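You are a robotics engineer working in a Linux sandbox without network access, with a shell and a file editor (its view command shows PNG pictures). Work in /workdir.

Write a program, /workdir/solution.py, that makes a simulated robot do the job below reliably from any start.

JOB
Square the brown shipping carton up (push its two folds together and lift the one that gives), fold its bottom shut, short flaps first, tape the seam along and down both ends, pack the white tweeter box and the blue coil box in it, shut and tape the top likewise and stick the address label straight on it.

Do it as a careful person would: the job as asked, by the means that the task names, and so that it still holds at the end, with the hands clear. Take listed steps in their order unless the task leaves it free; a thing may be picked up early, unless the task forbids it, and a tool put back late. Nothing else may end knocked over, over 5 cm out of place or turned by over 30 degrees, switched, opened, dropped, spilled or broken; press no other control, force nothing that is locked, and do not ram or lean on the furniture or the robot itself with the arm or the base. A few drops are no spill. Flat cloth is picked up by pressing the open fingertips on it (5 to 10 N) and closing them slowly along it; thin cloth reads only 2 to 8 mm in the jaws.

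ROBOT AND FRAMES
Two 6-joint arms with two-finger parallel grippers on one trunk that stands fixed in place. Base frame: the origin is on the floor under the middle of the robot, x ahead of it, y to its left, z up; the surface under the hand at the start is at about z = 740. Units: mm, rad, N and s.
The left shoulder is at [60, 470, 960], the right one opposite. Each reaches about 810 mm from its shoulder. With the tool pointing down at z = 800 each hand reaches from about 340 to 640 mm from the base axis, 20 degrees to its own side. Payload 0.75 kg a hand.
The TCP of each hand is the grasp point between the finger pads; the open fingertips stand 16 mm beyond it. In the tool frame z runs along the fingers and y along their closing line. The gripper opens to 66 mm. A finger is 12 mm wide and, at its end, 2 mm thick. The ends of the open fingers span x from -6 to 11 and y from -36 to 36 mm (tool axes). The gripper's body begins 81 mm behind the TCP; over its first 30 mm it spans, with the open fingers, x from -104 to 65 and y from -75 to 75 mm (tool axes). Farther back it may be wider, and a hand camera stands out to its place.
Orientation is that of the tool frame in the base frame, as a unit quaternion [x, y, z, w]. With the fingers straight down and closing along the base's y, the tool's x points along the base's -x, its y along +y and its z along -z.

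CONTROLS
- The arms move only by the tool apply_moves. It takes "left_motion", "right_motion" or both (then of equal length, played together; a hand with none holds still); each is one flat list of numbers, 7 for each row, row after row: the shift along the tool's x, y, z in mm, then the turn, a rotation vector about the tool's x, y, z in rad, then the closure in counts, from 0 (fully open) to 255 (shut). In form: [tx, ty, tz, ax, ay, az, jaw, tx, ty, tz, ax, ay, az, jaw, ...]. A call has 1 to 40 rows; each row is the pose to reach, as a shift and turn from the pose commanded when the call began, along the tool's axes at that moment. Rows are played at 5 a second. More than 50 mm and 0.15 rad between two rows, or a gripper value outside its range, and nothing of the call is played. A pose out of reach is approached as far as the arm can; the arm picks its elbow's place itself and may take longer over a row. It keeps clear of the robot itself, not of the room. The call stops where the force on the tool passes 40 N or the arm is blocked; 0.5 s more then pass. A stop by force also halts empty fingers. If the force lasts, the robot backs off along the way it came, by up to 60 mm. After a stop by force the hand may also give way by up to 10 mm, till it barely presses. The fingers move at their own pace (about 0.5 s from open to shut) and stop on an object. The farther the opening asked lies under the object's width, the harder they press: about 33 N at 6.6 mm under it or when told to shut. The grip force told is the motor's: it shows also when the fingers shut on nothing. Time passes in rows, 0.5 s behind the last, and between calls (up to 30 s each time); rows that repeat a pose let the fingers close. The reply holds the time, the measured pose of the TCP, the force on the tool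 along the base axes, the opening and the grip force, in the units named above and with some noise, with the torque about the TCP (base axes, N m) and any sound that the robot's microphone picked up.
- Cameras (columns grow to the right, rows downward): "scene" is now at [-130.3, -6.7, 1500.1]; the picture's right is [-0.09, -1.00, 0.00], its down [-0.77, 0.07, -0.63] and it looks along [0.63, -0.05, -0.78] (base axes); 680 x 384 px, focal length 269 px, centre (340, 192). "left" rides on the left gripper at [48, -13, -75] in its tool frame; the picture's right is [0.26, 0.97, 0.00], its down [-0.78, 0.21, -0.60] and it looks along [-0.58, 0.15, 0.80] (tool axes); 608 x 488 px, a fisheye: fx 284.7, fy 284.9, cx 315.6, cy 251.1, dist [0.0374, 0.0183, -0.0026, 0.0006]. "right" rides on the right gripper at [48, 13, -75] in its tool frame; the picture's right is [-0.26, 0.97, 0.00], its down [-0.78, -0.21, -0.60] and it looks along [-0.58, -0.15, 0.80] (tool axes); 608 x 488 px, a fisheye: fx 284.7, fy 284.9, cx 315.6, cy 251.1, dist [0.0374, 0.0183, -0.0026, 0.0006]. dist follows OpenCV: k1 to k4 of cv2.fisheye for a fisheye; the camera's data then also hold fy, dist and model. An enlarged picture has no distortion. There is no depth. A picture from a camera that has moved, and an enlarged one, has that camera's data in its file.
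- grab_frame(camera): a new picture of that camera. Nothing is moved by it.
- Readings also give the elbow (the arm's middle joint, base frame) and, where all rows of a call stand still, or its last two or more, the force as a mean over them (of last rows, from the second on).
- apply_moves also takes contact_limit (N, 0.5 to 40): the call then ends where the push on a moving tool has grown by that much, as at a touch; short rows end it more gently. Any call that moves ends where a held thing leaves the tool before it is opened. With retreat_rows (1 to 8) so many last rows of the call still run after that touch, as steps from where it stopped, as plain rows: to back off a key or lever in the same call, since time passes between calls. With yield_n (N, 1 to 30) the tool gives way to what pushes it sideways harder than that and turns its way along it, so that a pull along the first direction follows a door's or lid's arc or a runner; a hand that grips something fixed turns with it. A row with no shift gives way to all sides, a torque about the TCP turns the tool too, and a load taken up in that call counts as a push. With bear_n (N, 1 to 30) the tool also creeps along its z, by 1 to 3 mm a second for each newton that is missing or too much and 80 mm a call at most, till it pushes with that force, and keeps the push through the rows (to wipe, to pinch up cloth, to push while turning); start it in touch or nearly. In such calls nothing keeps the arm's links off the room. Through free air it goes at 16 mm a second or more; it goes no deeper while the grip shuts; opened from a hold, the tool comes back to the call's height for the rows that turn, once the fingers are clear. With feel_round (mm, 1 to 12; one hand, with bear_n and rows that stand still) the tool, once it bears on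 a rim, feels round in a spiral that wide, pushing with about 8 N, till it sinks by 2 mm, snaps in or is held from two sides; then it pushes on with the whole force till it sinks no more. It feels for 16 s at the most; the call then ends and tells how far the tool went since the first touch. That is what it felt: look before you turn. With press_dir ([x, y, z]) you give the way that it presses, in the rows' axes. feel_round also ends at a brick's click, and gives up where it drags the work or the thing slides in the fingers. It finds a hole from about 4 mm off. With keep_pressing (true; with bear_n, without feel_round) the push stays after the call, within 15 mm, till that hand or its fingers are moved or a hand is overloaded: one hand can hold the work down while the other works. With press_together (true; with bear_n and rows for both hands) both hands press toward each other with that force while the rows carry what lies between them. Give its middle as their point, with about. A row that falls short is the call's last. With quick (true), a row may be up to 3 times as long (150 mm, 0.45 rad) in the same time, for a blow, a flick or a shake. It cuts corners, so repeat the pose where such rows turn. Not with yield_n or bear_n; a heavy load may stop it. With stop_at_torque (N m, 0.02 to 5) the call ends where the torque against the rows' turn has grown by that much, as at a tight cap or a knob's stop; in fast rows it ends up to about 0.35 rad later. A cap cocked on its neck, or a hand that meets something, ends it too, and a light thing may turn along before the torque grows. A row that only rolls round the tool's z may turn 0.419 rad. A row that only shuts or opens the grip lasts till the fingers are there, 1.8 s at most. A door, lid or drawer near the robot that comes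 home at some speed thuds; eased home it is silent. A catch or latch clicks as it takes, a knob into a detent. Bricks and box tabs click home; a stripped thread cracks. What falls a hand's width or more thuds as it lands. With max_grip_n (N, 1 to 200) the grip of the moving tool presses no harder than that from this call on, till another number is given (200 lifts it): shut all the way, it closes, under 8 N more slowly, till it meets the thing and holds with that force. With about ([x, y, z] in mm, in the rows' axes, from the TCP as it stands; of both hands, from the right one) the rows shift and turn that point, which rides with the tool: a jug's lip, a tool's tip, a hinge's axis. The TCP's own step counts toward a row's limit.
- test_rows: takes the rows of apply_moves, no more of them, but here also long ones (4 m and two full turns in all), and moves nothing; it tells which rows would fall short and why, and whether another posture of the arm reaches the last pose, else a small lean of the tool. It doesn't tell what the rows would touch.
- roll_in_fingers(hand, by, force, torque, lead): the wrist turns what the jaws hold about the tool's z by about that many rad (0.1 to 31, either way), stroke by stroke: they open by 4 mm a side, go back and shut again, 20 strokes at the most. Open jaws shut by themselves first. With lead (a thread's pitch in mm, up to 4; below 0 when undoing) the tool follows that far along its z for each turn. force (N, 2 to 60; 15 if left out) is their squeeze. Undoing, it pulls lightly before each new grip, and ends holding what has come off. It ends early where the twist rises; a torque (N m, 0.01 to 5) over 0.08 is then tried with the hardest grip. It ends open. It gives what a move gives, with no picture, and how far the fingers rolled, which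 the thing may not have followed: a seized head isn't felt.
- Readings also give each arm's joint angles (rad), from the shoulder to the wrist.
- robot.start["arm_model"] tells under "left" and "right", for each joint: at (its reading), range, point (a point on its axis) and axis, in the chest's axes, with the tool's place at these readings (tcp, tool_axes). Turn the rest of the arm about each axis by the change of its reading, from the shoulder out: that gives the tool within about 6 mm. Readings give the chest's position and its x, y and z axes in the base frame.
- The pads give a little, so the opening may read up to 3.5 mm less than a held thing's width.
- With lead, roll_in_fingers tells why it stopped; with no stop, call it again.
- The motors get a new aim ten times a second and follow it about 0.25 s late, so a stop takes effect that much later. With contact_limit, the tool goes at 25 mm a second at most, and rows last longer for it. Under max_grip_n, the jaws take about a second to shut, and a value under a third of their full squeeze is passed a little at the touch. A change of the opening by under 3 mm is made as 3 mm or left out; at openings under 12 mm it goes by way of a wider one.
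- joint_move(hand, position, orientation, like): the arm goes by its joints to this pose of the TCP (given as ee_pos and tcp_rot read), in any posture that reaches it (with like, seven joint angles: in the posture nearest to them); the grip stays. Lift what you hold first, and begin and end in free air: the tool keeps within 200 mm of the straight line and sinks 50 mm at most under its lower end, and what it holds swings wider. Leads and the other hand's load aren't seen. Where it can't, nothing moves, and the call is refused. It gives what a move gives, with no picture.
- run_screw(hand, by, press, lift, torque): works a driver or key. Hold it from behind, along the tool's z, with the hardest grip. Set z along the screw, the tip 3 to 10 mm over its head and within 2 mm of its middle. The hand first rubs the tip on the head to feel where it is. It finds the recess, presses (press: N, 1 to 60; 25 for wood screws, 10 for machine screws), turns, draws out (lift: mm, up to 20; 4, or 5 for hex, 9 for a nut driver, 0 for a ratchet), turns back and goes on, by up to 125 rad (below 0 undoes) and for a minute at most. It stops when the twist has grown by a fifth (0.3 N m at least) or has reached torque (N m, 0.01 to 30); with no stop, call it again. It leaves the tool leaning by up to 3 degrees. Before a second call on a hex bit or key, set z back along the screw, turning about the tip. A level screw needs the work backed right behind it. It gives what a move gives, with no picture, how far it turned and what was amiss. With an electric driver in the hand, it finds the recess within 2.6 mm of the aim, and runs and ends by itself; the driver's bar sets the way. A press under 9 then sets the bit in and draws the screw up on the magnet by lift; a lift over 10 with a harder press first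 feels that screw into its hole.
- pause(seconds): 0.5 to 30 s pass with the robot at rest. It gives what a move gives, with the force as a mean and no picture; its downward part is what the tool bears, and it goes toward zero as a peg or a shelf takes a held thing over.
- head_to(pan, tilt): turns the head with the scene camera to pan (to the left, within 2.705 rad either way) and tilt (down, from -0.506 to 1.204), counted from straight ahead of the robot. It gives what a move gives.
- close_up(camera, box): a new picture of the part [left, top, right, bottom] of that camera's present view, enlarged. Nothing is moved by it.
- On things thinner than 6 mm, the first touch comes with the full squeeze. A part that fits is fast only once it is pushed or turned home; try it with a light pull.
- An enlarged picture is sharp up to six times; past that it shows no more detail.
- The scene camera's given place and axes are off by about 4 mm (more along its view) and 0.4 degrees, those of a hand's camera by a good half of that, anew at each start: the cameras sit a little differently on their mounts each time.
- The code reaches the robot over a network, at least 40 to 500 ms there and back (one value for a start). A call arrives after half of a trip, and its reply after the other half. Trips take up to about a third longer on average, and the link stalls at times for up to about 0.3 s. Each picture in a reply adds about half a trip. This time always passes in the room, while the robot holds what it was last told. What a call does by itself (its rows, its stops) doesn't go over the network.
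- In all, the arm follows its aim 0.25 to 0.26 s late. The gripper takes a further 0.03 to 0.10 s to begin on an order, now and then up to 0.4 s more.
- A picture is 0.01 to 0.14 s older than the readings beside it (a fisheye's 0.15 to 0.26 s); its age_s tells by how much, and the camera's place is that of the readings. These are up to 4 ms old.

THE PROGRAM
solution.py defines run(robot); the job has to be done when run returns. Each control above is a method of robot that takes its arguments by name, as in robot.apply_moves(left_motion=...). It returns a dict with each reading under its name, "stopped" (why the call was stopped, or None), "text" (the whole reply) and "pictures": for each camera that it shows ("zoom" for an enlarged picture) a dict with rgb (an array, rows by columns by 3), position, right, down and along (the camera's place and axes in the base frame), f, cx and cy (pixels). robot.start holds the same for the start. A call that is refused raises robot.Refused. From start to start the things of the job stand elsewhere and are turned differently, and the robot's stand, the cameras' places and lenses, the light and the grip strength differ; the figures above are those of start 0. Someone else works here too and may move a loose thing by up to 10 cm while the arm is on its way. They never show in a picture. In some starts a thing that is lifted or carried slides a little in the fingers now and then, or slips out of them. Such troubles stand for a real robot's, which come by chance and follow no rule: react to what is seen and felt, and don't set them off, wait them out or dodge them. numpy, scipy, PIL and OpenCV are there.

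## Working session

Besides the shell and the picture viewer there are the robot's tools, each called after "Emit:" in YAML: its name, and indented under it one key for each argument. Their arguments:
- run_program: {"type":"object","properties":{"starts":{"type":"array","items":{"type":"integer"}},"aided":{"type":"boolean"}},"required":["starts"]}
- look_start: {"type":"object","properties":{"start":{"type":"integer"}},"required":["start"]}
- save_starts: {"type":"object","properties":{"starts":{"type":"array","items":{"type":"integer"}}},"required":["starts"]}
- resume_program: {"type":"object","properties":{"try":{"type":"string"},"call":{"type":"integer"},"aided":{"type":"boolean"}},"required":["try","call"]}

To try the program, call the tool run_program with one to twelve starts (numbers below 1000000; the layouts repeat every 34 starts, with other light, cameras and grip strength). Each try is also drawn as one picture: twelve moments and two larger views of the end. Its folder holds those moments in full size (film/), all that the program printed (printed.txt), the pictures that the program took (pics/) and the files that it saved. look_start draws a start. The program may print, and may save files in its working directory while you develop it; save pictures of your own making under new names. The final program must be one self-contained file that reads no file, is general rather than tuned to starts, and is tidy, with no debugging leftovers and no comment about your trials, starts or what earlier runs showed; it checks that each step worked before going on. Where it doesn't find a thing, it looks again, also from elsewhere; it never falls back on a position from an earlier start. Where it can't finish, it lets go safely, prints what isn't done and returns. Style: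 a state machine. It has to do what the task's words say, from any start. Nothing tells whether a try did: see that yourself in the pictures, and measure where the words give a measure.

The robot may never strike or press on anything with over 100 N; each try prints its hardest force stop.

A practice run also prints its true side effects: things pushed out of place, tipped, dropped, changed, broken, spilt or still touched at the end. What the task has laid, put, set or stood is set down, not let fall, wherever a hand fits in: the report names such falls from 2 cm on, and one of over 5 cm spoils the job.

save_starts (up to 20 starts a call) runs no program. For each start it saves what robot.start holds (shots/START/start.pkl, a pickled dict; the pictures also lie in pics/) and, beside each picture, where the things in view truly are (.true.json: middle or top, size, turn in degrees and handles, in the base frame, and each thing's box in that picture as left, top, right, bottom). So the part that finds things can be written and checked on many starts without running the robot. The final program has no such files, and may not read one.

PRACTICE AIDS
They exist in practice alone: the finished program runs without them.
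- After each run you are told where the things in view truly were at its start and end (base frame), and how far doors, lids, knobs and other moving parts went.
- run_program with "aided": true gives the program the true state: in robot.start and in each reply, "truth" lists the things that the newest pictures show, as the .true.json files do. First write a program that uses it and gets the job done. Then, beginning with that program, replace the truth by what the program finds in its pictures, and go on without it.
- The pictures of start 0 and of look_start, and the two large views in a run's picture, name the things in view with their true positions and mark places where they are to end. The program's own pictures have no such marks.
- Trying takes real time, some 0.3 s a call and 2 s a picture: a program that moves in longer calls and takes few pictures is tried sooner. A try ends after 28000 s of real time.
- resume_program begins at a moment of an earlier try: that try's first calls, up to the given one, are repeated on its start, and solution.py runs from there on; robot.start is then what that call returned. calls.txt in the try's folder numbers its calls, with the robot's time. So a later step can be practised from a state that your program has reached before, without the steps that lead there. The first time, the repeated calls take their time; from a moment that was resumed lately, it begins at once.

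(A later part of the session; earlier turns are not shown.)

```bash
cd /workdir; cat src/g_planner.py
```

```text
# ---------------------------------------------------------------- choosing spots and postures

IN_LINE = Pose(vec(4, -37, 242), np.stack([Z, Y, -X], 1))     # the roller and the gun's axes, in the tool's axes
ROLLER_WAY = [(80, 60, 35), (-20, 45, 25), (-20, 30, 22), (-20, -3, 22), (124, -3, 22), (132, 25, 45), (145, 0, 80),
              (138, -13, 80), (105, -13, 80), (105, -32, 80), (105, 25, 80), (150, 35, 70), (235, 10, 35)]


def grid(*ranges):
    return [vec(*values) for values in itertools.product(*ranges)]


def nearest(spots, values):
    return sorted(spots, key=lambda spot: apart(spot, values))


FLAP_PINCHES = [(0, 50), (12, 50), (24, 50), (33, 45)]
PRESS_POINTS = grid((-155, -80, 0, 80, 155), (-95, 0, 95))
FLAT_SPOTS = grid(range(350, 480, 20), range(-400, -230, 30), [0])
WORK_SPOTS = nearest(grid(range(312, 400, 12), range(-220, -130, 10), (-85, -92, -99)), vec(345, -185, -92))
LABEL_SPOTS = nearest(grid(range(330, 380, 15), (-160, -180, -200), (-100, -90, -80, -70)), WORK_SPOTS[0])
TURNING_SPOTS = grid((335, 360, 385), (-190, -220, -250), [0])


def body(carton):
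    """The standing carton as one solid."""
    return placed(carton, TABLE, [((0, 0, 90), block(LENGTH + 2 * CARD, WIDTH + 2 * CARD, 180), None)])


class Planner:
    """Chooses where the work is done and how the hands are held. Ratings count degrees, or steps of 2 mm."""

    def __init__(self, scene):
        self.scene = scene

    def spare(self, plan, *but):
        """The least room along a plan: for the joints, and between the hands and all but the named things."""
        points = np.vstack([hull(pose) for poses in plan.values() for pose in filled(poses)])
        return min(ease(plan), clearance(points, self.scene.obstacles(*but)) / 2)

    def free(self, solids, *but):
        """The room between these solids and the robot, or all but the named things."""
        others, points = self.scene.obstacles(*but), skeleton(solids)
        return min(clearance(points, [*others, ROBOT_BODY]), clearance(skeleton(others), solids)) / 2

    def suit(self, planner, options, *but):
        """The plan in which each hand has the option that suits it; with its rating."""
        plans = [planner(*option) for option in options]
        rated = {hand: best((plan[hand] for plan in plans), lambda poses: self.spare({hand: poses}, *but)) for hand in plans[0]}
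        return min(rating for rating, _ in rated.values()), {hand: poses for hand, (_, poses) in rated.items()}

    def sliding(self, start, goal):
        options = itertools.product((15, 22), (90, -90))
        return self.suit(functools.partial(rim_plan, start, goal), options, PARTS_TRAY, *BOXES)

    def dragging(self, start, goal):
        """The right hand slides the flat carton; to turn it, both hands press on it as far apart as they can."""
        def pressing(hand, points):
            options = itertools.product(points, (-60, -85) if hand == LEFT else (80,), (35, 43), (90, -90))
            plans = (drag_plan(hand, start, goal, *option) for option in options)
            return best(plans, lambda plan: self.spare(plan, CARTON), 5)

        if abs(goal[2] - start[2]) < 5:
            return pressing(RIGHT, [vec(0, 0)])
        frames = [Frame(start + (goal - start) * share) for share in (0, 0.33, 0.66, 1)]
        points = [point for point in PRESS_POINTS if min(frame(*point)[0] for frame in frames) > max(self.scene.front + 15, 255)]
        near = min(points, key=lambda point: max(norm(frame(*point) - SHOULDER[LEFT]) for frame in frames), default=vec(0, 0))
        left = pressing(LEFT, [near])
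        if left[0] < 0:
            return left
        right = pressing(RIGHT, sorted((point for point in points if 170 < norm(point - near) < 320), key=lambda point: -norm(point - near)))
        return min(left[0], right[0]), {**left[1], **(right[1] or {})}

    def squaring(self, lying):
        return self.suit(functools.partial(square_plan, lying), itertools.product((0, 20, 35), (41, 35)), CARTON)

    def raising(self, lying, goal, on_flaps):
        return self.suit(functools.partial(raise_plan, lying, goal, on_flaps), FLAP_PINCHES, CARTON)

    def short_flaps(self, carton, on_flaps):
        return self.suit(functools.partial(short_flap_plan, carton, on_flaps), [(28,), (35,)], CARTON)

    def long_flaps(self, carton, on_flaps):
        return self.suit(functools.partial(long_flap_plan, carton, on_flaps), [()], CARTON)

    def carrying(self, start, goal, on_flaps):
        options = itertools.product((33, 44), (0, 30), (0, 180))
        return self.suit(functools.partial(carry_plan, start, goal, 120 if on_flaps else 85), options, CARTON)

    def tipping(self, carton, lying):
        options = itertools.product((33, 38), (45, 30, 15, 5), (90, -90))
        return self.suit(functools.partial(tip_plan, carton, lying), options, CARTON)

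    def arming(self, values):
        return self.suit(functools.partial(gun_plan, values), [()], TAPE_GUN)

    def fetching(self, values, roll):
        """The way to take up the gun wherever it lies."""
        return self.suit(functools.partial(gun_plan, values, roll), [(None,), (110,), (180,), (250,), (320,), (30,)], TAPE_GUN)

    def shoving(self, values, home):
        """The way to slide the gun toward its place, as far as it goes."""
        def plan(share):
            way = vec(*(home - values[:3])[:2], wrap(home[2] - values[2])) * share
            passed = min(self.free(resting_gun([*values[:3] + way * gone, *values[3:]]), TAPE_GUN) for gone in (0.5, 1))
            options = itertools.product((0, 25, -35), (0, -25, 25, 45), (0, 180))
            rating, shove = self.suit(functools.partial(shove_plan, values[:3], values[:3] + way), options, TAPE_GUN)
            return min(rating, passed + 5), shove

        return best(map(plan, (1, 0.6, 0.3)), lambda rated: rated[0], 2)[1]

    def toppling(self, values):
        """The way to tip the upright gun over: onto its plate, if it can be taken up from there."""
        frame, solids = Frame(values), resting_gun(values)

        def plan(side):
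            fall, edge = turn(frame.u, 90 * side), at(solids[0].place, TABLE) - frame.v * side * 24
            tape, handle, *rest = (solid._replace(place=edge + fall @ (solid.place - edge), axes=fall @ solid.axes) for solid in solids)
            fetch = max(self.fetching(at(handle.place, azimuth(handle.axes[:, 0])), roll)[0] for roll in (0, 180))
            options = [(0, 35), (35, 40), (-35, 40), (0, 20), (70, 35), (-70, 35), (0, 0), (180, 0)]
            rating, push = self.suit(functools.partial(topple_plan, edge, -frame.v * side), options, TAPE_GUN)
            landing = min(self.free([tape, handle, *rest], TAPE_GUN) + 10, (tape.place[0] - self.scene.front) / 2)
            return min(rating, landing, max(fetch, 0.5)), push

        return best(map(plan, (1, -1)), lambda rated: rated[0], 4)[1]

    def packing(self, name, values, carton, floor):
        options = itertools.product((20, 15), (90, -90))
        return self.suit(functools.partial(pack_plan, name, values, carton, floor), options, CARTON, PARTS_TRAY, *BOXES)

    def peeling(self, values, swing, roll):
        return self.suit(functools.partial(peel_plan, values, swing, roll), [(55,), (47,), (40,)], FEEDER)

    def stands(self, carton):
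        """The room for the standing carton; it may overhang the table a little."""
        return min(self.free(body(carton), CARTON), (carton[0] - self.scene.front - 35) / 2)

    def tray_room(self, start, goal):
        def ratings():
            extent = skeleton(tray(goal))
            yield min(self.scene.left + 45 - extent[:, 1].max(), extent[:, 0].min() - self.scene.front + 45) / 2
            for share in (1, 0.66, 0.33):
                yield self.free(tray(start + (goal - start) * share), PARTS_TRAY, *BOXES) * 2
            yield self.sliding(start, goal)[0]

        return least(ratings())

    def tray_away(self, start):
        """The spot farthest to the left that the tray can be slid to."""
        far = 15 - skeleton(tray(start))[:, 1].min()
        spots = [start + vec(x, y, 0) for y in np.arange(far, 20, -12) for x in (0, -20)]
        rating, spot = best(spots, lambda goal: self.tray_room(start, goal), 6)
        return spot if rating > 0 else start

    def pinch_room(self, lying):
        return best(FLAP_PINCHES, lambda pinch: ease(part(raise_plan(lying, lying, True, *pinch), 0, 4)))[0]

    def flat_room(self, flat):
        """The room to square the flat carton at this spot, and to take it up from there. The left arm is a firm stop
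        only along its reach."""
        def ratings():
            yield 31 - abs(flat[2] - azimuth(Frame(flat)(-FLAT_LENGTH / 2) - SHOULDER[LEFT]))
            yield (flat[0] - self.scene.front - 70) / 2
            yield self.free(flat_carton(flat), CARTON)
            yield self.free(lying_carton(opened(flat, 134)), CARTON)
            yield self.pinch_room(opened(flat, 90))
            yield self.squaring(opened(flat, 0))[0]

        return least(ratings())

    def flat_spot(self, flat):
        spots = grid(range(330, 480, 20), range(-420, -260, 20), (-88, -80, -72, -64, flat[2]))
        return choose(nearest(spots, flat), self.flat_room, 'square the carton')

    def work_room(self, carton, on_flaps):
        """The room to fold and tape the carton at this spot."""
        def ratings():
            yield 30 - abs(carton[2] + 90)
            yield self.stands(carton)
            yield self.long_flaps(carton, on_flaps)[0]
            yield self.short_flaps(carton, on_flaps)[0]
            for pivot in (turn(Y, -2), turn(Y, 13)):
                yield ease(roller_plan(carton, on_flaps, Pose(pivot @ IN_LINE.place, pivot @ IN_LINE.axes), ROLLER_WAY))

        return least(ratings())

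    def standing_spot(self, lying, on_flaps):
        """Where the lying carton is stood: at the next work's spot, or as near to that as the hand carries it."""
        wanted = vec(max(345, self.scene.front + 60), -290, -90)
        if on_flaps:
            wanted = choose(WORK_SPOTS, lambda spot: self.work_room(spot, True), 'fold and tape the carton')
        spots = [wanted] + nearest(grid(range(325, 400, 20), range(-290, -170, 20), [-90]), wanted)
        return choose(spots, lambda spot: least((self.stands(spot), self.raising(lying, spot, on_flaps)[0])), 'stand the carton up', 3)

    def stroke(self, start, goal, spots, model, planner):
        """Where the carton's next move ends: at the goal, else turned as far as can be, at a spot to go on from."""
        def ratings(begin, end):
            yield (end[0] - self.scene.front - 35) / 2
            for share in (1, 0.75, 0.5, 0.25):
                yield self.free(model(begin + (end - begin) * share), CARTON) * 2 + leeway
            yield planner(begin, end)[0]

        def rating(end):
            rated = least(ratings(start, end))
            if rated < 0 or end is goal:
                return rated + 2 * (rated > 0)
            onward = goal if abs(goal[2] - end[2]) < 1 else end + Z * np.clip(goal[2] - end[2], -30, 30)
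            return min(rated, max(least(ratings(end - Z * way * 3, onward)), 0.1))

        turning, leeway = abs(goal[2] - start[2]), max(0, 6 - self.free(model(start), CARTON) * 2)
        way = np.sign(goal[2] - start[2])
        ends = [at(spot, start[2] + way * angle) for angle in (*np.arange(min(turning, 100), 0, -10), 0) for spot in nearest(spots, goal)]
        return choose([goal] * int(turning < 95) + [end for end in ends if apart(end, start) > 20], rating, 'move the carton', 3)

    def lying_spot(self, carton):
        """Where the carton is laid over, to be taken up by its other end; with that spot's rating."""
        def ratings(lying):
            yield (lying[0] - self.scene.front - 105) / 2
            yield self.free(lying_carton(lying, True), CARTON)
            yield self.pinch_room(lying)
            yield self.tipping(carton, lying)[0]

        spots = nearest(grid(range(360, 460, 20), range(-240, -150, 20), (-90, -100)), carton + X * 60)
        return best((np.r_[spot, 90] for spot in spots[:25]), lambda spot: least(ratings(spot)), 4)

    def laying(self, spot, held, roll):
        return best((lay_plan(spot, held, roll, tilt) for tilt in (49, 54, 43)), ease, 2)

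    def labelling(self, carton, pinches):
        """The pinch with room to lay the label on the carton, even if it turns in the fingers; with its rating."""
        def ratings(swing, roll):
            for slip in (-4, 4, -13, 13):
                rating = self.laying(label_spot(carton), pinched(swing + slip, roll), roll)[0] + 3
                yield rating if abs(slip) < 5 else max(rating, 0.5)

        return best(pinches, lambda pinch: least(ratings(*pinch)), 4)

    def pinches(self, feeder):
        """The straightest ways, as swing and roll, to take the label."""
        pinches = itertools.product((0, -10, 10, -20, -30), (90, -90))
        return list(itertools.islice((pinch for pinch in pinches if self.peeling(feeder, *pinch)[0] > 3), 4))

    def tray_near(self, start, carton):
        """The nearest spot for the tray at which the right hand can take the boxes that are left."""
        def ratings(goal):
            for name in set(BOXES) & set(self.scene.things):
                rating, plan = self.packing(name, self.scene.things[name].values + goal - start, carton, TABLE)
                yield min(rating, clearance(np.vstack([hull(pose) for pose in filled(plan[RIGHT][:4])]), body(carton)) / 2)
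            if goal is not start:
                yield self.tray_room(start, goal)

        spots = nearest([start + vec(x, y, 0) for y in range(-240, 100, 15) for x in (0, -20, -40)], start)
        return choose([start, *spots], lambda goal: least(ratings(goal)) + 3 * (goal is start), 'take the boxes', 5)
```

```bash
cd /workdir; cat src/e_scene.py
```

```text
# ---------------------------------------------------------------- the scene

CARTON, PARTS_TRAY, TAPE_GUN, FEEDER, STUCK_LABEL = 'carton', 'tray', 'tape gun', 'label feeder', 'label'
WORKPLACE = vec(440, -280, TABLE)
TABLE_TOP = Solid(WORKPLACE - Z * 50, np.eye(3), block(1000, 1400, 100), None)
ROBOT_BODY = Solid(PLATFORM - vec(300, 0, 30), np.eye(3), block(600, 1200, 60), None)
PARK = {LEFT: Pose(vec(240, 230, 1040), tool(-50), OPEN), RIGHT: Pose(vec(300, -740, 1060), tool(0), OPEN)}
OVERHEAD = {LEFT: Pose(vec(310, -40, 1020), tool(-60, 50, 180), OPEN), RIGHT: Pose(vec(380, -400, 1060), tool(20, 45, 180), OPEN)}
# Place, azimuth, tilt and roll of varied postures in which the hand cameras see the table.
POSTURES = {LEFT: [(250, 70, 940, -80, 40, 0), (360, 40, 950, -120, 40, 0), (290, 60, 920, -40, 40, 180),
                   (340, -30, 920, 10, 20, 180), (310, -30, 920, 0, 40, 0), (270, -120, 930, -90, 50, 180),
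                   (420, -140, 920, -80, 50, 180)],
            RIGHT: [(270, -600, 920, 120, 30, 0), (270, -590, 900, 40, 50, 0), (350, -580, 930, 40, 40, 180),
                    (400, -180, 950, 70, 50, 180), (340, -20, 950, -10, 0, 0), (370, -70, 920, -10, 50, 180),
                    (290, -180, 920, -20, 50, 180)]}


class Thing:
    """A model, its values as last seen or expected, and how far those beyond x, y and yaw may be off. Only so many
    values are kept from a look; the others stay as expected."""

    def __init__(self, model, values, spread=(), kept=3):
        self.model, self.values, self.spread, self.kept = model, vec(*values), vec(12, 12, 6, *spread), kept

    def update(self, seen):
        self.values = np.r_[seen[:self.kept], self.values[self.kept:]]

    @property
    def solids(self):
        return self.model(self.values)

    @property
    def corners(self):
        return np.vstack([corners(solid) for solid in self.solids])

    @property
    def place(self):
        return at(self.values, TABLE)

    @property
    def yaw(self):
        return self.values[2]


def taped(picture, line, across):
    """Whether tape covers both sides of a line on the carton: it is of a warmer colour than the card beside it."""
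    def warmth(aside):
        return sample(picture, 'warm', project(picture, np.array(line) + across * aside))

    return all((warmth(side * 10) - np.minimum(warmth(-50), warmth(50)) > 0.22).mean() > 0.8 for side in (-1, 1))


def gripper(pose):
    """The gripper as solids."""
    parts = [((-6, 0, -130), block(68, 152, 116)), ((-78, 0, -112), block(76, 44, 46))]
    for side, pad in ((-1, -pose.gap / 2), (1, pose.gap / 2)):
        parts += [((0, pad + side * 8, -14), block(24, 16, 56)), ((0, pad + side * 17, -56), block(56, 26, 32))]
    return [Solid(pose.place + pose.axes @ vec(*offset), pose.axes, shape, None) for offset, shape in parts]


def raised(hand, pose, z, inward):
    """The pose lifted till its lowest point is at z, and drawn in: by so much, or as far as the arm's reach asks."""
    lift = max(z - hull(pose)[:, 2].min(), 0)
    w = wrist(hand, pose) + Z * lift
    if lift:
        inward = max(inward, norm(w[:2]) - np.sqrt(582 ** 2 - w[2] ** 2))
    return shifted(pose, Z * lift - unit(at(w, 0)) * inward)


def route(hand, start, goal, obstacles, load):
    """Poses from start to goal: up as far as needed, across by the joints, and down. The load: points in the tool's axes."""
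    def clear(pose):
        return clearance(np.vstack([hull(pose), pose.place + load @ pose.axes.T]), obstacles)

    best, ends = (-np.inf, None), [(pose.place, clear(pose)) for pose in (start, goal)]
    for (out, back), z in itertools.product(((0, 0), (70, 0), (0, 70)), (0, 830, 870, 910, 950, 990, 1030, 1070)):
        a, b = raised(hand, start, z, out), raised(hand, goal._replace(gap=start.gap), z, back)
        qa, qb = inverse(hand, a), inverse(hand, b)
        n = int(np.abs((qb - qa) * vec(2.5, 2.5, 2, 1, 1, 1)).max() / 0.11) + 1
        path = [between(start, a, k / 4) for k in range(1, 4) if norm(a.place - start.place) > 1]
        path += [forward(hand, qa + (qb - qa) * k / n)._replace(gap=start.gap) for k in range(n + 1)]
        path += [between(b, goal, k / 4) for k in range(1, 5)]
        spare = min(min(clear(pose) - min(28, *(c + 0.2 * norm(pose.place - p) for p, c in ends)), room(hand, pose) * 5)
                    for pose in path)
        best = max(best, (spare, path), key=lambda rated: rated[0])
        if spare > -3:
            break
    check(best[0] > -14, f'there is no free way for the {hand} hand')
    return best[1]


class Scene:
    """The things on the table, the looks that find them, and the hands' ways between them."""

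    def __init__(self, rig):
        self.rig, self.things = rig, {}
        self.front, self.left, self.back = 220.0, 180.0, 590.0
        self.free_hands = HANDS

    def solids(self, *but):
        return [solid for name, thing in self.things.items() if name not in but for solid in thing.solids]

    def obstacles(self, *but):
        """The things, and what stands behind the work."""
        return self.solids(*but) + [Solid(vec(self.back + 100, -340, 880), np.eye(3), block(200, 460, 280), None)]

    def travel(self, hand, goal, load=TIP, **options):
        """Takes a hand through free air to the goal; after a stop it goes on slowly."""
        arm, other = self.rig.arms[hand], self.rig.arms[HANDS[hand == LEFT]]
        for step in (40, 15, 15):
            arm.trim[:] = 0
            path = route(hand, arm.aim, goal, [TABLE_TOP, *self.obstacles(), *gripper(other.aim)], load)
            with contextlib.suppress(Stopped):
                self.rig.move({hand: path}, step, 0.13, **options)
                if norm(arm.lag) < 15:
                    arm.play += arm.shortfall()[0] * [[0.08], [0.2]]
                    return
                self.rig.take_over(hand)
        raise Trouble(f'the {hand} hand is held up on its way')

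    def park(self, *hands):
        for hand in hands:
            arm = self.rig.arms[hand]
            if norm(arm.aim.place - PARK[hand].place) > 1:
                self.travel(hand, PARK[hand]._replace(gap=arm.aim.gap))

    def table_edge(self):
        """The strip where the table's front edge shows; it may be as brown as the card."""
        return Solid(vec(self.front - 21, WORKPLACE[1], TABLE - 1), np.eye(3), block(48, 1400, 1), 'card')

    def in_front(self, thing):
        """What may hide the thing, or be taken for it."""
        return ([ROBOT_BODY, self.table_edge()] + [solid for other in self.things.values() if other is not thing for solid in other.solids]
                + [solid for arm in self.rig.arms.values() for solid in gripper(arm.pose._replace(gap=arm.gap))])

    def match(self, thing, pictures, reach, turns):
        """The thing's best fit: at its last place, or where its colours show near there."""
        others, guesses = self.in_front(thing), [thing.values]
        if reach:
            guesses.append(search(pictures[0], thing.model, thing.values, reach, turns, others))
        fits = [fit(lambda values: (thing.model(values), pictures), guess, thing.spread, others) for guess in guesses]
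        return max(fits, key=lambda found: found.count * found.share)

    def glance(self, name, *cameras, reach=110):
        """Looks at a thing with the hands where they are; tells whether it was seen."""
        thing = self.things[name]
        found = self.match(thing, [self.rig.look(camera, thing.corners) for camera in cameras], reach, range(-30, 31, 6))
        if found.sure:
            thing.update(found.values)
        return found.sure

    def locate(self, name):
        """Finds a thing with empty hands: where it was, else with the hands out of the way, else anywhere."""
        if not self.glance(name, SCENE):
            self.park(*self.free_hands)
            self.seek(name, self.things[name], 88)
        return self.things[name]

    def tell(self, name, things, reach, turns):
        """Which of these is the way that a thing rests, near its last place; gives its number."""
        picture, self.things[name] = self.rig.look(SCENE), things[0]
        others, ratings = self.in_front(things[0]), []
        for thing in things:
            self.things[name] = thing
            thing.values = search(picture, thing.model, thing.values, reach, range(-turns, turns + 1, 8), others)
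            found = self.match(thing, [self.rig.look(SCENE, thing.corners)], 30, range(-8, 9, 4))
            thing.update(found.values)
            ratings.append(found.share ** 2 * found.count * found.sure)
        self.things[name] = things[np.argmax(ratings)]
        check(max(ratings), f'the {name} cannot be found')
        return np.argmax(ratings)

    def measure(self, hand, held, solids_at):
        """Where a held thing is from the pose that the hand aims at, as the scene camera and the right one see it."""
        aim, errors = self.rig.arms[hand].aim, self.rig.arms[RIGHT].errors

        def moved(values):
            return Pose(values[:3] + matrix(values[3:6]) @ held.place, matrix(values[3:6]) @ held.axes)

        def solids(values):
            return solids_at(aim.place + aim.axes @ moved(values).place, aim.axes @ moved(values).axes)

        def model(values):
            return solids(values), [far, corrected(near, errors + np.pad(values[6:], (0, 7)))]

        far, near = self.rig.look(SCENE, skeleton(solids(np.zeros(6)))), self.rig.look(RIGHT)
        fits = (fit(model, np.eye(11)[4] * pivot, [8, 8, 8, 0.12, 0.12, 0.004] + [0.006] * 5, self.in_front(None), (40, 25, 14, 8, 5, 4))
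                for pivot in (0, 0.2, -0.2, 0.4))
        found = best(fits, lambda found: found.share, 0.5)[1]
        check(found.share > 0.3 and found.count >= 20, f'the {hand} hand has lost what it held')
        return moved(found.values)

    def reach_for(self, name, planner):
        """Takes the hands to the start of the plan for a thing, and follows the thing if it is moved meanwhile."""
        thing = self.locate(name)
        for _ in range(4):
            plan, before = planner(thing.values), thing.values
            for hand, poses in plan.items():
                self.travel(hand, poses[0], rest=4)
            if not (self.glance(name, SCENE, *plan) or self.glance(name, SCENE)):
                self.park(*self.free_hands)
                self.locate(name)
            elif apart(thing.values, before) < 12:
                return offset(plan, dict.fromkeys(plan, at(thing.values - before, 0)))
        raise Trouble(f'the {name} does not stay in its place')

    def seek(self, name, thing, turns=180):
        """Looks for a thing all over the table: with the scene camera, then from above with the hand cameras."""
        self.things[name], last = thing, thing.values
        for camera in (SCENE, *self.free_hands):
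            if camera != SCENE:
                self.travel(camera, OVERHEAD[camera])
            picture = self.rig.look(camera)
            if camera != SCENE:
                self.park(camera)
            for middle, reach in ((last, 160), (WORKPLACE, 480)):
                thing.values = search(picture, thing.model, [*middle[:2], *last[2:]], reach, range(-turns, turns, 8),
                                      self.in_front(thing))
                if self.glance(name, SCENE, reach=25):
                    return
                thing.values = last
        raise Trouble(f'the {name} cannot be found')

    def survey(self):
        """Finds the job's things and the table's edges."""
        self.seek('blue', Thing(functools.partial(box, 'blue'), (WORKPLACE[0] - 80, 0, 0)))
        self.seek('white', Thing(functools.partial(box, 'white'), self.things['blue'].values))
        self.seek(PARTS_TRAY, Thing(tray, (self.things['blue'].values + self.things['white'].values) / 2))
        self.seek(CARTON, Thing(flat_carton, (*WORKPLACE[:2], 0)))
        self.face_carton()
        self.seek(TAPE_GUN, Thing(resting_gun, self.things[CARTON].place * vec(1, 1, 0) - Y * 320))
        self.seek(FEEDER, Thing(feeder, self.things[PARTS_TRAY].place * vec(1, 1, 0) + X * 150), 80)
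        self.find_edges()

    def face_carton(self):
        """The flat carton's outline is the same either way round; the slots between its flaps tell the way."""
        carton = self.things[CARTON]
        picture = self.rig.look(SCENE, carton.corners)
        grid = np.stack(np.meshgrid(np.arange(-60.0, 61), np.r_[-115:-65:4, 65:115:4], [12.0], indexing='ij'), -1)
        pixels = project(picture, carton.place + grid.reshape(-1, 3) @ turn(Z, carton.yaw).T)
        light = sample(picture, 'light', pixels).reshape(grid.shape[:2]).mean(1)
        if light[85:106].min() - light[70:].mean() < light[15:36].min() - light[:51].mean():
            carton.values[2] += 180
        carton.values[2] = wrap(carton.yaw + 90) - 90

    def find_edges(self):
        """How far the table's top shows toward the robot and to the left, and how far the things reach back."""
        half, cell = 130, 5
        plain = from_above(self.rig.look(SCENE), 'white', WORKPLACE, half, cell) > 0.5
        x, y = (WORKPLACE[:2] + np.arange(-half, half + 1)[:, None] * cell).T
        self.front = x[(x < 400) & (plain[:, (-760 < y) & (y < 60)].mean(1) < 0.15)].max(initial=200) + cell
        self.left = y[(y > 40) & (plain[(self.front < x) & (x < 620)].mean(0) < 0.15)].min(initial=200) - cell
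        self.back = max(self.back, self.things[CARTON].corners[:, 0].max())

    def calibrate(self):
        """Fits the things' places, the joints' offsets and the cameras' mounts to pictures from many postures."""
        things, pictures = list(self.things.values()), []
        for hand in HANDS:
            for posture in POSTURES[hand]:
                self.travel(hand, Pose(vec(*posture[:3]), tool(*posture[3:]), OPEN), rest=6)
                pictures.append(self.rig.look(hand))
            self.park(hand)
        pictures += [self.rig.look(SCENE, self.things[name].corners) for name in (CARTON, PARTS_TRAY, TAPE_GUN, FEEDER)]

        postures = sum(picture['camera'] in HANDS for picture in pictures)
        parts = np.cumsum([36, 3 * len(things)])

        def model(values):
            errors, places, play = np.split(values, parts)
            errors = dict(zip((*HANDS, SCENE), errors.reshape(3, 12)))
            play = np.pad(play.reshape(-1, 5), ((0, len(pictures) - postures), (0, 7)))
            return ([solid for thing, own in zip(things, places.reshape(-1, 3)) for solid in thing.model(own)],
                    [corrected(picture, errors[picture['camera']] + own) for picture, own in zip(pictures, play)])

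        arm = np.r_[np.radians([0.7, 0.7, 0.7, 2, 1.5, 2.5]), [2.5] * 3, [0.0045] * 3]
        head = np.r_[[1e-6] * 6, [4] * 3, [0.005] * 3]
        found = fit(model, np.r_[np.zeros(36), np.ravel([thing.values for thing in things]), np.zeros(5 * postures)],
                    np.r_[arm, arm, head, [12, 12, 3] * len(things), [0.002] * 5 * postures], (), (30, 20, 12, 8, 5, 4))
        check(found.share > 0.6, 'the pictures do not agree')
        for hand, errors in zip(HANDS, found.values[:24].reshape(2, 12)):
            self.rig.arms[hand].recalibrate(errors)
        self.rig.head_errors = found.values[24:36]
        for thing, values in zip(things, found.values[36:parts[1]].reshape(-1, 3)):
            thing.values = values
```

```bash
cd /workdir; ls runs/123_start121 | head -50; ls runs/123_start121/pics | tail -20; grep -n "take_label" runs/123_start121/log.txt | head; cat src/z_dev.py
```

```text
calls.txt
film
film.png
fit10.pkl
fit103.pkl
fit104.pkl
fit109.pkl
fit12.pkl
fit128.pkl
fit129.pkl
fit134.pkl
fit14.pkl
fit153.pkl
fit154.pkl
fit159.pkl
fit17.pkl
fit189.pkl
fit19.pkl
fit202.pkl
fit203.pkl
fit206.pkl
fit230.pkl
fit231.pkl
fit232.pkl
fit237.pkl
fit242.pkl
fit257.pkl
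fit258.pkl
fit263.pkl
fit277.pkl
fit278.pkl
fit283.pkl
fit290.pkl
fit295.pkl
fit311.pkl
fit312.pkl
fit315.pkl
fit333.pkl
fit336.pkl
fit337.pkl
fit368.pkl
fit372.pkl
fit373.pkl
fit379.pkl
fit393.pkl
fit394.pkl
fit399.pkl
fit414.pkl
fit416.pkl
fit420.pkl
978_zoom.json
978_zoom.png
979_right.json
979_right.png
982_zoom.json
982_zoom.png
983_right.json
983_right.png
984_zoom.json
984_zoom.png
985_right.json
985_right.png
988_zoom.json
988_zoom.png
989_right.json
989_right.png
993_zoom.json
993_zoom.png
994_right.json
994_right.png
550:STATE take_label2 854 t=0


# ---------------------------------------------------------------- development layer
import pickle, time, io, types, os
np.set_printoptions(precision=0, suppress=True, linewidth=200)
TRUTH = {}
DEV = dict(resume=None, stop=None, verbose=(), tries=1, state=None, patch=None)
G = globals(); lying_gun = resting_gun
def slim(p): return {**p, 'maps': {}}
def F(v): return ','.join('%.0f' % x for x in np.ravel(v))
LOG = []
def log(*a):
    line = ' '.join(str(x) for x in a); LOG.append(line)
    open('log.txt', 'a').write(line + '\n')
_call = Rig.call
def _counted(self, control, **kw):
    r = _call(self, control, **kw)
    self.calls = getattr(self, 'calls', 0) + 1
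    if 'out of reach' in r.get('text', ''): log('  TEXT', self.calls, [l for l in r['text'].split('\n') if 'out of reach' in l])
    self.last = {k: v for k, v in r.items() if k.endswith('force') or k == 'clock'}
    if r.get('truth'):
        for t in r['truth']: TRUTH[t['name'].replace('brown shipping carton', 'C').strip()] = t
    return r
Rig.call = _counted
class _P(pickle.Pickler):
    def persistent_id(s, o):
        if o is s.robot: return 'ROBOT'
        if isinstance(o, (type, types.FunctionType)) and G.get(getattr(o, '__name__', '')) is o: return o.__name__
class _U(pickle.Unpickler):
    def persistent_load(s, k): return s.robot if k == 'ROBOT' else G[k]
def save(job, name):
    if job.rig.view: job.rig.view = slim(job.rig.view)
    with open(name, 'wb') as f: p = _P(f); p.robot = job.rig.robot; p.dump(job)
def load(robot, name):
    with open(name, 'rb') as f: u = _U(f); u.robot = robot; return u.load()
def truth_line():
    T = TRUTH; s = ' '.join('%s%s=%.0f' % (k.split()[1][0], k.split()[2][0], t['now']) for k, t in sorted(T.items()) if 'now' in t and k[0] == 'C' and abs(t['now']) > 1.5)
    if 'C' in T: s += ' C %s y%.0f t%.0f' % (F(T['C']['centre']), T['C']['yaw'], T['C']['tilt'])
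    if 'C inside' in T: s += ' I %s' % F(T['C inside']['top'])
    return s
_move = Rig.move
def peek(rig):
    TRUTH.clear(); c = JOB[0].things[CARTON]; rig.look(SCENE, c.corners + Z * 20); log('     T', rig.calls, truth_line())
JOB = []
def _logged_move(self, plan, *a, **k):
    n = len(next(iter(plan.values())))
    if JOB[0].entering in DEV.get('trace', ()) and n > 1 and not a and type(self.robot).__name__ != 'Mock':
        for i in range(n): _logged_move(self, part(plan, i, i + 1), **k); peek(self)
        return
    try: _move(self, plan, *a, **k)
    except Trouble as e: log('  !', self.calls, str(e)[:110]); raise
    finally:
        if not getattr(self, 'quiet', 0):
            log('  m', self.calls, *['%s %s lag %s g%.0f F%s' % (h[0], F(self.arms[h].pose.place + self.arms[h].pose.axes @ TIP), F(self.arms[h].lag), self.arms[h].gap, F(self.last.get(h + '_ft_force', 0))) for h in plan])
Rig.move = _logged_move
_advance = Rig.advance
def _logged_advance(self, hand, *a, **k):
    self.quiet = 1
    try: r = _advance(self, hand, *a, **k)
    finally: self.quiet = 0
    log('  adv', self.calls, r, *['%s %s lag %s F%s' % (h[0], F(self.arms[h].pose.place + self.arms[h].pose.axes @ TIP), F(self.arms[h].lag), F(self.last.get(h + '_ft_force', 0))) for h in (hand, k.get('against')) if h])
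    return r
Rig.advance = _logged_advance
_match = Scene.match
def _logged_match(self, thing, pictures, *a):
    f = _match(self, thing, pictures, *a); name = [k for k, t in self.things.items() if t is thing]
    log('  see', self.rig.calls, name[0][:6] if name else '', F(f.values), '%.2f/%d' % (f.share, f.count), truth_line() if name == [CARTON] else ''); TRUTH.clear()
    save_fit(self, thing, pictures, f)
    return f
def save_fit(self, thing, pictures, f):
    with open('fit%d.pkl' % self.rig.calls, 'wb') as o:
        p = _P(o); p.robot = self.rig.robot; p.dump((thing, [{**slim(q), 'rgb': cv2.imencode('.png', q['rgb'])[1]} for q in pictures], self.in_front(thing), f))
Scene.match = _logged_match
_measure = Scene.measure
def _logged_measure(self, hand, held, solids_at):
    G['fit'] = (lambda *a, **k: FITS.append((a, _fit(*a, **k))) or FITS[-1][1])
    try: held = _measure(self, hand, held, solids_at); return held
    finally:
        G['fit'] = _fit; aim, h = self.rig.arms[hand].aim, held; A = aim.axes @ h.axes; r = aim.place + aim.axes @ h.place; (a, f) = FITS.pop()
        s = '  %s %d %.2f/%d in %s at %s lean %.0f side %.0f' % (solids_at.__name__, self.rig.calls, f.share, f.count, F(h.place), F(r), np.degrees(np.arccos(-A[2, 0])), np.degrees(np.arcsin(A[2, 2 if hand == RIGHT else 1])))
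        g = TRUTH.get('red tape gun') if hand == RIGHT else None
        if g: s += ' err %s' % F(r + A @ vec(-141.5, 50.5, 0) - g['centre'])
        if hand == LEFT: g = TRUTH.get('address label', {}); s += ' az %.1f T %s %s %s' % (wrap(azimuth(A[:, 1]), 180), g.get('centre'), g.get('yaw'), g.get('tilt'))
        log(s); solids, pics = a[0](f.values)
        with open('held%d.pkl' % self.rig.calls, 'wb') as o:
            p = _P(o); p.robot = self.rig.robot; p.dump((solids, [{**slim(q), 'rgb': cv2.imencode('.png', q['rgb'])[1]} for q in pics], a[3], f))
_fit, FITS = fit, []
Scene.measure = _logged_measure
class Halt(BaseException): pass
_let_go = Job.let_go
def _counted_let_go(self):
    import sys, traceback
    if not isinstance(sys.exc_info()[1], Trouble): print('BUG', traceback.format_exc()[-600:])
    _let_go(self); DEV['tries'] -= 1
    if DEV['tries'] <= 0: raise Halt
Job.let_go = _counted_let_go
def _wrap(name):
    f = getattr(Job, name)
    @functools.wraps(f)
    def state(self):
        self.entered = getattr(self, 'entered', 0) + 1
        key = '%s%s' % (name, '' if self.on_flaps else '2'); n = self.rig.calls = getattr(self.rig, 'calls', 0)
        self.entering = name; save(self, 'm%d.pkl' % n)
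        log('STATE', key, n, 't=%.0f' % getattr(self.rig, 'last', {}).get('clock', 0)); print(key, n, end=' | ')
        if DEV['stop'] and key in DEV['stop'] and self.entered > self.first: raise Halt
        return f(self)
    setattr(Job, name, state)
def states():
    import re
    return [k for k in 'survey make_room lay_out push_open take_fold raise_fold find_carton overbend stand_up fold_short fold_long hold_flaps take_gun tape check_tape lay_over pack take_label lay_label press_label tidy_up find_gun topple_gun fetch_gun shove_gun'.split() + DEV.get('more', []) if hasattr(Job, k)]
def mock_up(robot):
    V, edges = pickle.load(open('/workdir/scratch/layouts.pkl', 'rb'))[robot.number]
    M = {CARTON: flat_carton, PARTS_TRAY: tray, 'white': functools.partial(box, 'white'), 'blue': functools.partial(box, 'blue'), TAPE_GUN: resting_gun, FEEDER: feeder}
    def survey(self): self.things.update({k: Thing(m, V[k]) for k, m in M.items()}); self.front, self.left, self.back = edges
    def soft(ok, what):
        if not ok and any(w in what for w in ('no room', 'reach', 'cannot follow', 'free way', 'come to its')): raise Trouble(what)
    Scene.survey = survey; Scene.calibrate = lambda s: None; Scene.glance = lambda s, *a, **k: True; G['check'] = soft
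    def adv(self, hand, way, distance, *a, **k):
        d = 22 if k.get('against') or k.get('level') else min(14, distance) if distance < 60 else 40
        self.shift(hand, way * d); return d
    Rig.advance = adv; Scene.measure = lambda s, hand, held, m: held; G['save'] = lambda *a: None
    for k, v in DEV.get('mock', {}).items(): setattr(Job, k, v)
_wrapped = []
def run(robot):
    open('log.txt', 'w')
    if not _wrapped: _wrapped.extend(_wrap(k) for k in states())
    if (type(robot).__name__ == 'Mock'): mock_up(robot)
    if DEV.get('marks') and not (type(robot).__name__ == 'Mock'):
        def miss(m):
            j = load(robot, '/workdir/runs/' + m + '.pkl')
            return sum(norm(j.arms[h].reading[0] - robot.start[h + '_ee_pos']) for h in HANDS)
        m = min(DEV['marks'], key=miss); DEV.update(resume=m, **DEV['marks'][m]); print(m, 'miss %.1f' % miss(m))
    if DEV['resume'] and not (type(robot).__name__ == 'Mock'):
        job = load(robot, '/workdir/runs/' + DEV['resume'] + '.pkl'); job.entered -= 1
        for arm in job.arms.values():
            arm.read(robot.start)
            if not hasattr(arm, 'play'): arm.play, arm.trim = vec((0.12, 1.1, 0.38, 0.1, 0.2, 0.18), (0, -0.5, -0.1, 0, -0.1, 0)), np.zeros((2, 6))
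        if not hasattr(job, 'stroked'):
            job.stroked, job.way_down = False, None
            for k, t in job.things.items():
                t.kept = 4 if getattr(t.model, 'func', 0) is lying_carton else 3
                if getattr(t.model, 'func', 0) is standing_carton: t.values, t.spread = np.delete(t.values, 3), np.delete(t.spread, 3)
                if t.model is shut_carton: t.values, t.spread = t.values[:3], t.spread[:3]
            if job.gun_home is None: job.gun_home = job.things[TAPE_GUN].values.copy()
            if job.held_gun: job.way_down = gun_plan(job.gun_home)[RIGHT][::-1]
        state = getattr(job, DEV['state'] or job.entering)
    else: job = Job(robot); state = job.survey
    JOB[:] = [job]
    job.first = getattr(job, 'entered', 0) + 1
    if DEV['patch']: DEV['patch'](job)
    try: job.run(state)
    except Halt: pass
    print('calls', job.rig.calls)
```

```bash
cd /workdir; sed -n 548,600p runs/123_start121/log.txt; cat runs/123_start121/printed.txt | tail -5 | cut -c1-600; for r in 123_start109 123_start112 123_start116 123_start118; do echo $r; awk '/STATE take_label/,/STATE lay_label/' runs/$r/log.txt | tail -9; done
```

```text
  see 852 carton 350,-186,-94,90,90,90,94 1.00/87 bb=90 bt=90 bw=90 fb=90 ft=90 lb=90 lt=90 lw=90 rt=90 rw=90 C 423,-193,792 y-94 t90 I 346,-187,748
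  m 853 r 333,-402,921 lag -1,-1,2 g66 F12,1,-1
STATE take_label2 854 t=0
  m 855 l 241,231,1023 lag 1,1,-1 g60 F8,-11,3
  m 856 r 301,-739,1043 lag 1,1,-1 g66 F-7,8,-7
  see 857 label  554,-24,-0 1.00/46 
  see 858 carton 350,-186,-94 1.00/92 lt=90 lw=90 C 423,-193,792 y-94 t90 I 346,-187,748
  see 859 carton 350,-186,-94 1.00/92 lt=90 lw=90 C 423,-193,792 y-94 t90 I 346,-187,748
  m 860 l 361,-50,938 lag 1,-1,3 g0 F-8,10,1
  m 861 r 339,-325,935 lag -0,-1,0 g0 F13,1,-0
  see 864 carton 350,-187,-94 0.91/211 bb=90 bt=90 bw=90 fb=90 ft=90 lb=90 lt=90 lw=90 rt=90 rw=90 C 423,-193,792 y-94 t90 I 346,-187,748
  m 865 l 361,-61,828 lag 2,-1,3 g0 F2,-2,6 r 342,-314,828 lag 2,-0,3 g0 F3,-1,7
  m 866 l 357,-60,824 lag -2,-1,-1 g0 F-2,5,4 r 340,-313,825 lag 0,1,0 g0 F3,-1,7
  m 867 l 357,-61,825 lag -2,-1,-0 g0 F-7,8,4
  m 868 l 360,-61,826 lag 0,-1,1 g0 F-12,15,2
  m 869 l 358,-73,824 lag 0,1,-1 g0 F-12,18,2
  adv 876 21.0 r 345,-298,825 lag 4,-5,0 F-11,-14,7 l 361,-72,824 lag 3,2,-1 F-6,13,5
  m 877 l 346,-32,821 lag 1,-1,-4 g0 F11,-16,-6 r 342,-282,824 lag -3,1,-1 g0 F11,5,-9
  m 878 l 345,-21,931 lag 0,2,-4 g0 F0,-1,-9 r 343,-293,935 lag -2,-1,-0 g0 F1,1,-10
  see 879 carton 346,-158,-91 1.00/93 bb=90 bt=90 bw=90 fb=90 ft=90 lb=90 lt=90 lw=90 rt=90 rw=90 C 419,-161,792 y-91 t90 I 342,-159,748
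  see 880 label  554,-25,-0 1.00/22 
  m 881 l 492,-23,905 lag 0,1,-0 g30 F-10,22,0
  see 883 label  553,-27,-1 1.00/37 
  m 884 l 487,-28,833 lag 1,-2,6 g30 F-4,8,8
  m 885 l 488,-30,833 lag 1,-3,5 g29 F5,-13,12
  m 886 l 487,-29,833 lag 1,-2,6 g28 F6,-8,10
  m 887 l 487,-27,832 lag 1,-0,5 g28 F12,-22,11
  m 888 l 508,-35,833 lag -2,-8,18 g29 F-15,22,18
  m 889 l 510,-30,818 lag -0,-3,3 g0 F-6,11,9
  m 890 l 479,-25,951 lag -1,1,-4 g0 F1,1,-9
STATE lay_label2 890 t=2061
  m 891 l 324,-143,946 lag -0,-0,-1 g0 F3,-5,6
  m 892 r 320,-375,920 lag 1,-3,0 g66 F12,3,-0
  see 894 carton 354,-161,-94 0.96/131 bb=90 bt=90 bw=90 fb=90 ft=90 lb=90 lt=90 lw=90 rt=90 rw=90 C 428,-167,793 y-94 t90 I 351,-162,748
  m 895 l 323,-142,944 lag -1,0,-3 g0 F-12,20,-2
  m 896 l 323,-142,944 lag -1,1,-2 g0 F2,-6,-7
  m 897 l 324,-142,946 lag -0,1,0 g0 F-0,1,-8
  label 899 0.00/0 in 0,0,59 at 323,-172,915 lean 43 side -0 az -1.3 T [549.0, -25.0, 815.0] -90.0 0
STATE lay_label2 899 t=0
  m 900 l 332,-144,945 lag -1,0,-2 g0 F-14,22,-2
  m 901 r 319,-376,920 lag -1,-1,1 g66 F6,3,-2
  see 903 carton 355,-161,-94 0.96/129 bb=90 bt=90 bw=90 fb=90 ft=90 lb=90 lt=90 lw=90 rt=90 rw=90 C 428,-167,793 y-94 t90 I 351,-162,748
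  label 905 0.00/0 in 0,0,59 at 332,-174,915 lean 43 side -0 az -3.6 T [549.0, -25.0, 815.0] -90.0 0
STATE lay_label2 905 t=0
  m 906 l 332,-145,945 lag -1,-0,-1 g0 F-2,4,0
  m 907 r 318,-376,920 lag -0,-2,1 g66 F7,2,-0
  see 909 carton 355,-161,-94 0.98/135 bb=90 bt=90 bw=90 fb=90 ft=90 lb=90 lt=90 lw=90 rt=90 rw=90 C 428,-167,793 y-94 t90 I 351,-162,748
  m 910 l 333,-143,946 lag -0,2,-0 g0 F10,-17,-2
  m 911 l 333,-143,946 lag -0,2,-0 g0 F-2,4,3
  m 912 l 333,-144,947 lag -0,1,0 g0 F-14,22,-3
  label 914 0.00/0 in 0,0,59 at 332,-174,915 lean 43 side -0 az -3.7 T [549.0, -25.0, 815.0] -90.0 0
STATE lay_label2 914 t=0
  m 915 l 334,-144,946 lag 1,0,-0 g0 F3,-6,5
lay_label2 899 | lay_label: the left hand has lost what it held
lay_label2 905 | lay_label: the left hand has lost what it held
lay_label2 914 | lay_label: the left hand has lost what it held
lay_label2 920 | lay_label: the left hand has lost what it held
calls 929
123_start109
  see 792 label  516,66,-20 0.98/43 
  m 793 l 454,86,829 lag 1,-3,2 g30 F1,2,6
  m 794 l 453,87,827 lag 0,-2,0 g30 F1,-2,3
  m 795 l 453,90,825 lag -0,1,-2 g30 F6,-11,-8
  m 796 l 454,90,826 lag 0,0,-1 g30 F-2,2,-6
  m 797 l 476,79,818 lag 0,-2,3 g30 F-10,11,6
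  m 798 l 480,74,828 lag 4,-7,12 g0 F-5,6,9
  m 799 l 448,93,952 lag 0,1,-3 g0 F0,1,-9
STATE lay_label2 799 t=1816
123_start112
  m 782 l 448,49,906 lag -1,-0,1 g30 F-7,14,1
  see 784 label  508,39,-10 1.00/41 
  m 785 l 444,48,829 lag 2,-2,1 g30 F1,-5,4
  m 786 l 441,51,823 lag -1,1,-4 g30 F7,-17,-7
  m 787 l 442,50,828 lag -0,-1,1 g30 F1,-5,-7
  m 788 l 466,44,818 lag -0,-2,3 g30 F-9,16,5
  m 789 l 470,39,827 lag 4,-7,12 g2 F-3,5,9
  m 790 l 436,53,954 lag 0,1,-1 g0 F0,2,-9
STATE lay_label2 790 t=1684
123_start116
  see 794 label  508,-6,-10 1.00/37 
  m 795 l 443,5,829 lag 1,0,2 g30 F2,-4,4
  m 796 l 442,5,825 lag 0,-0,-2 g30 F2,-6,5
  m 797 l 442,5,825 lag -0,-0,-2 g30 F-4,13,2
  m 798 l 442,5,825 lag -0,-0,-2 g30 F-3,11,2
  m 799 l 468,-0,818 lag 2,-1,3 g30 F-10,17,4
  m 800 l 473,-4,830 lag 7,-5,15 g0 F-0,2,8
  m 801 l 436,7,955 lag 0,1,0 g0 F3,-2,-6
STATE lay_label2 801 t=1943
123_start118
  see 790 label  491,20,-20 1.00/51 
  m 791 l 429,40,832 lag 1,-3,4 g30 F2,-4,4
  m 792 l 428,40,827 lag -1,-3,-0 g30 F-1,0,4
  m 793 l 428,44,825 lag -1,1,-2 g30 F-0,1,4
  m 794 l 427,44,825 lag -1,1,-2 g30 F-2,4,-8
  m 795 l 450,35,816 lag -1,1,1 g30 F-9,14,5
  m 796 l 451,32,819 lag 0,-2,4 g6 F-7,12,6
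  m 797 l 422,48,951 lag -0,3,-4 g0 F1,2,-10
STATE lay_label2 797 t=1704
```

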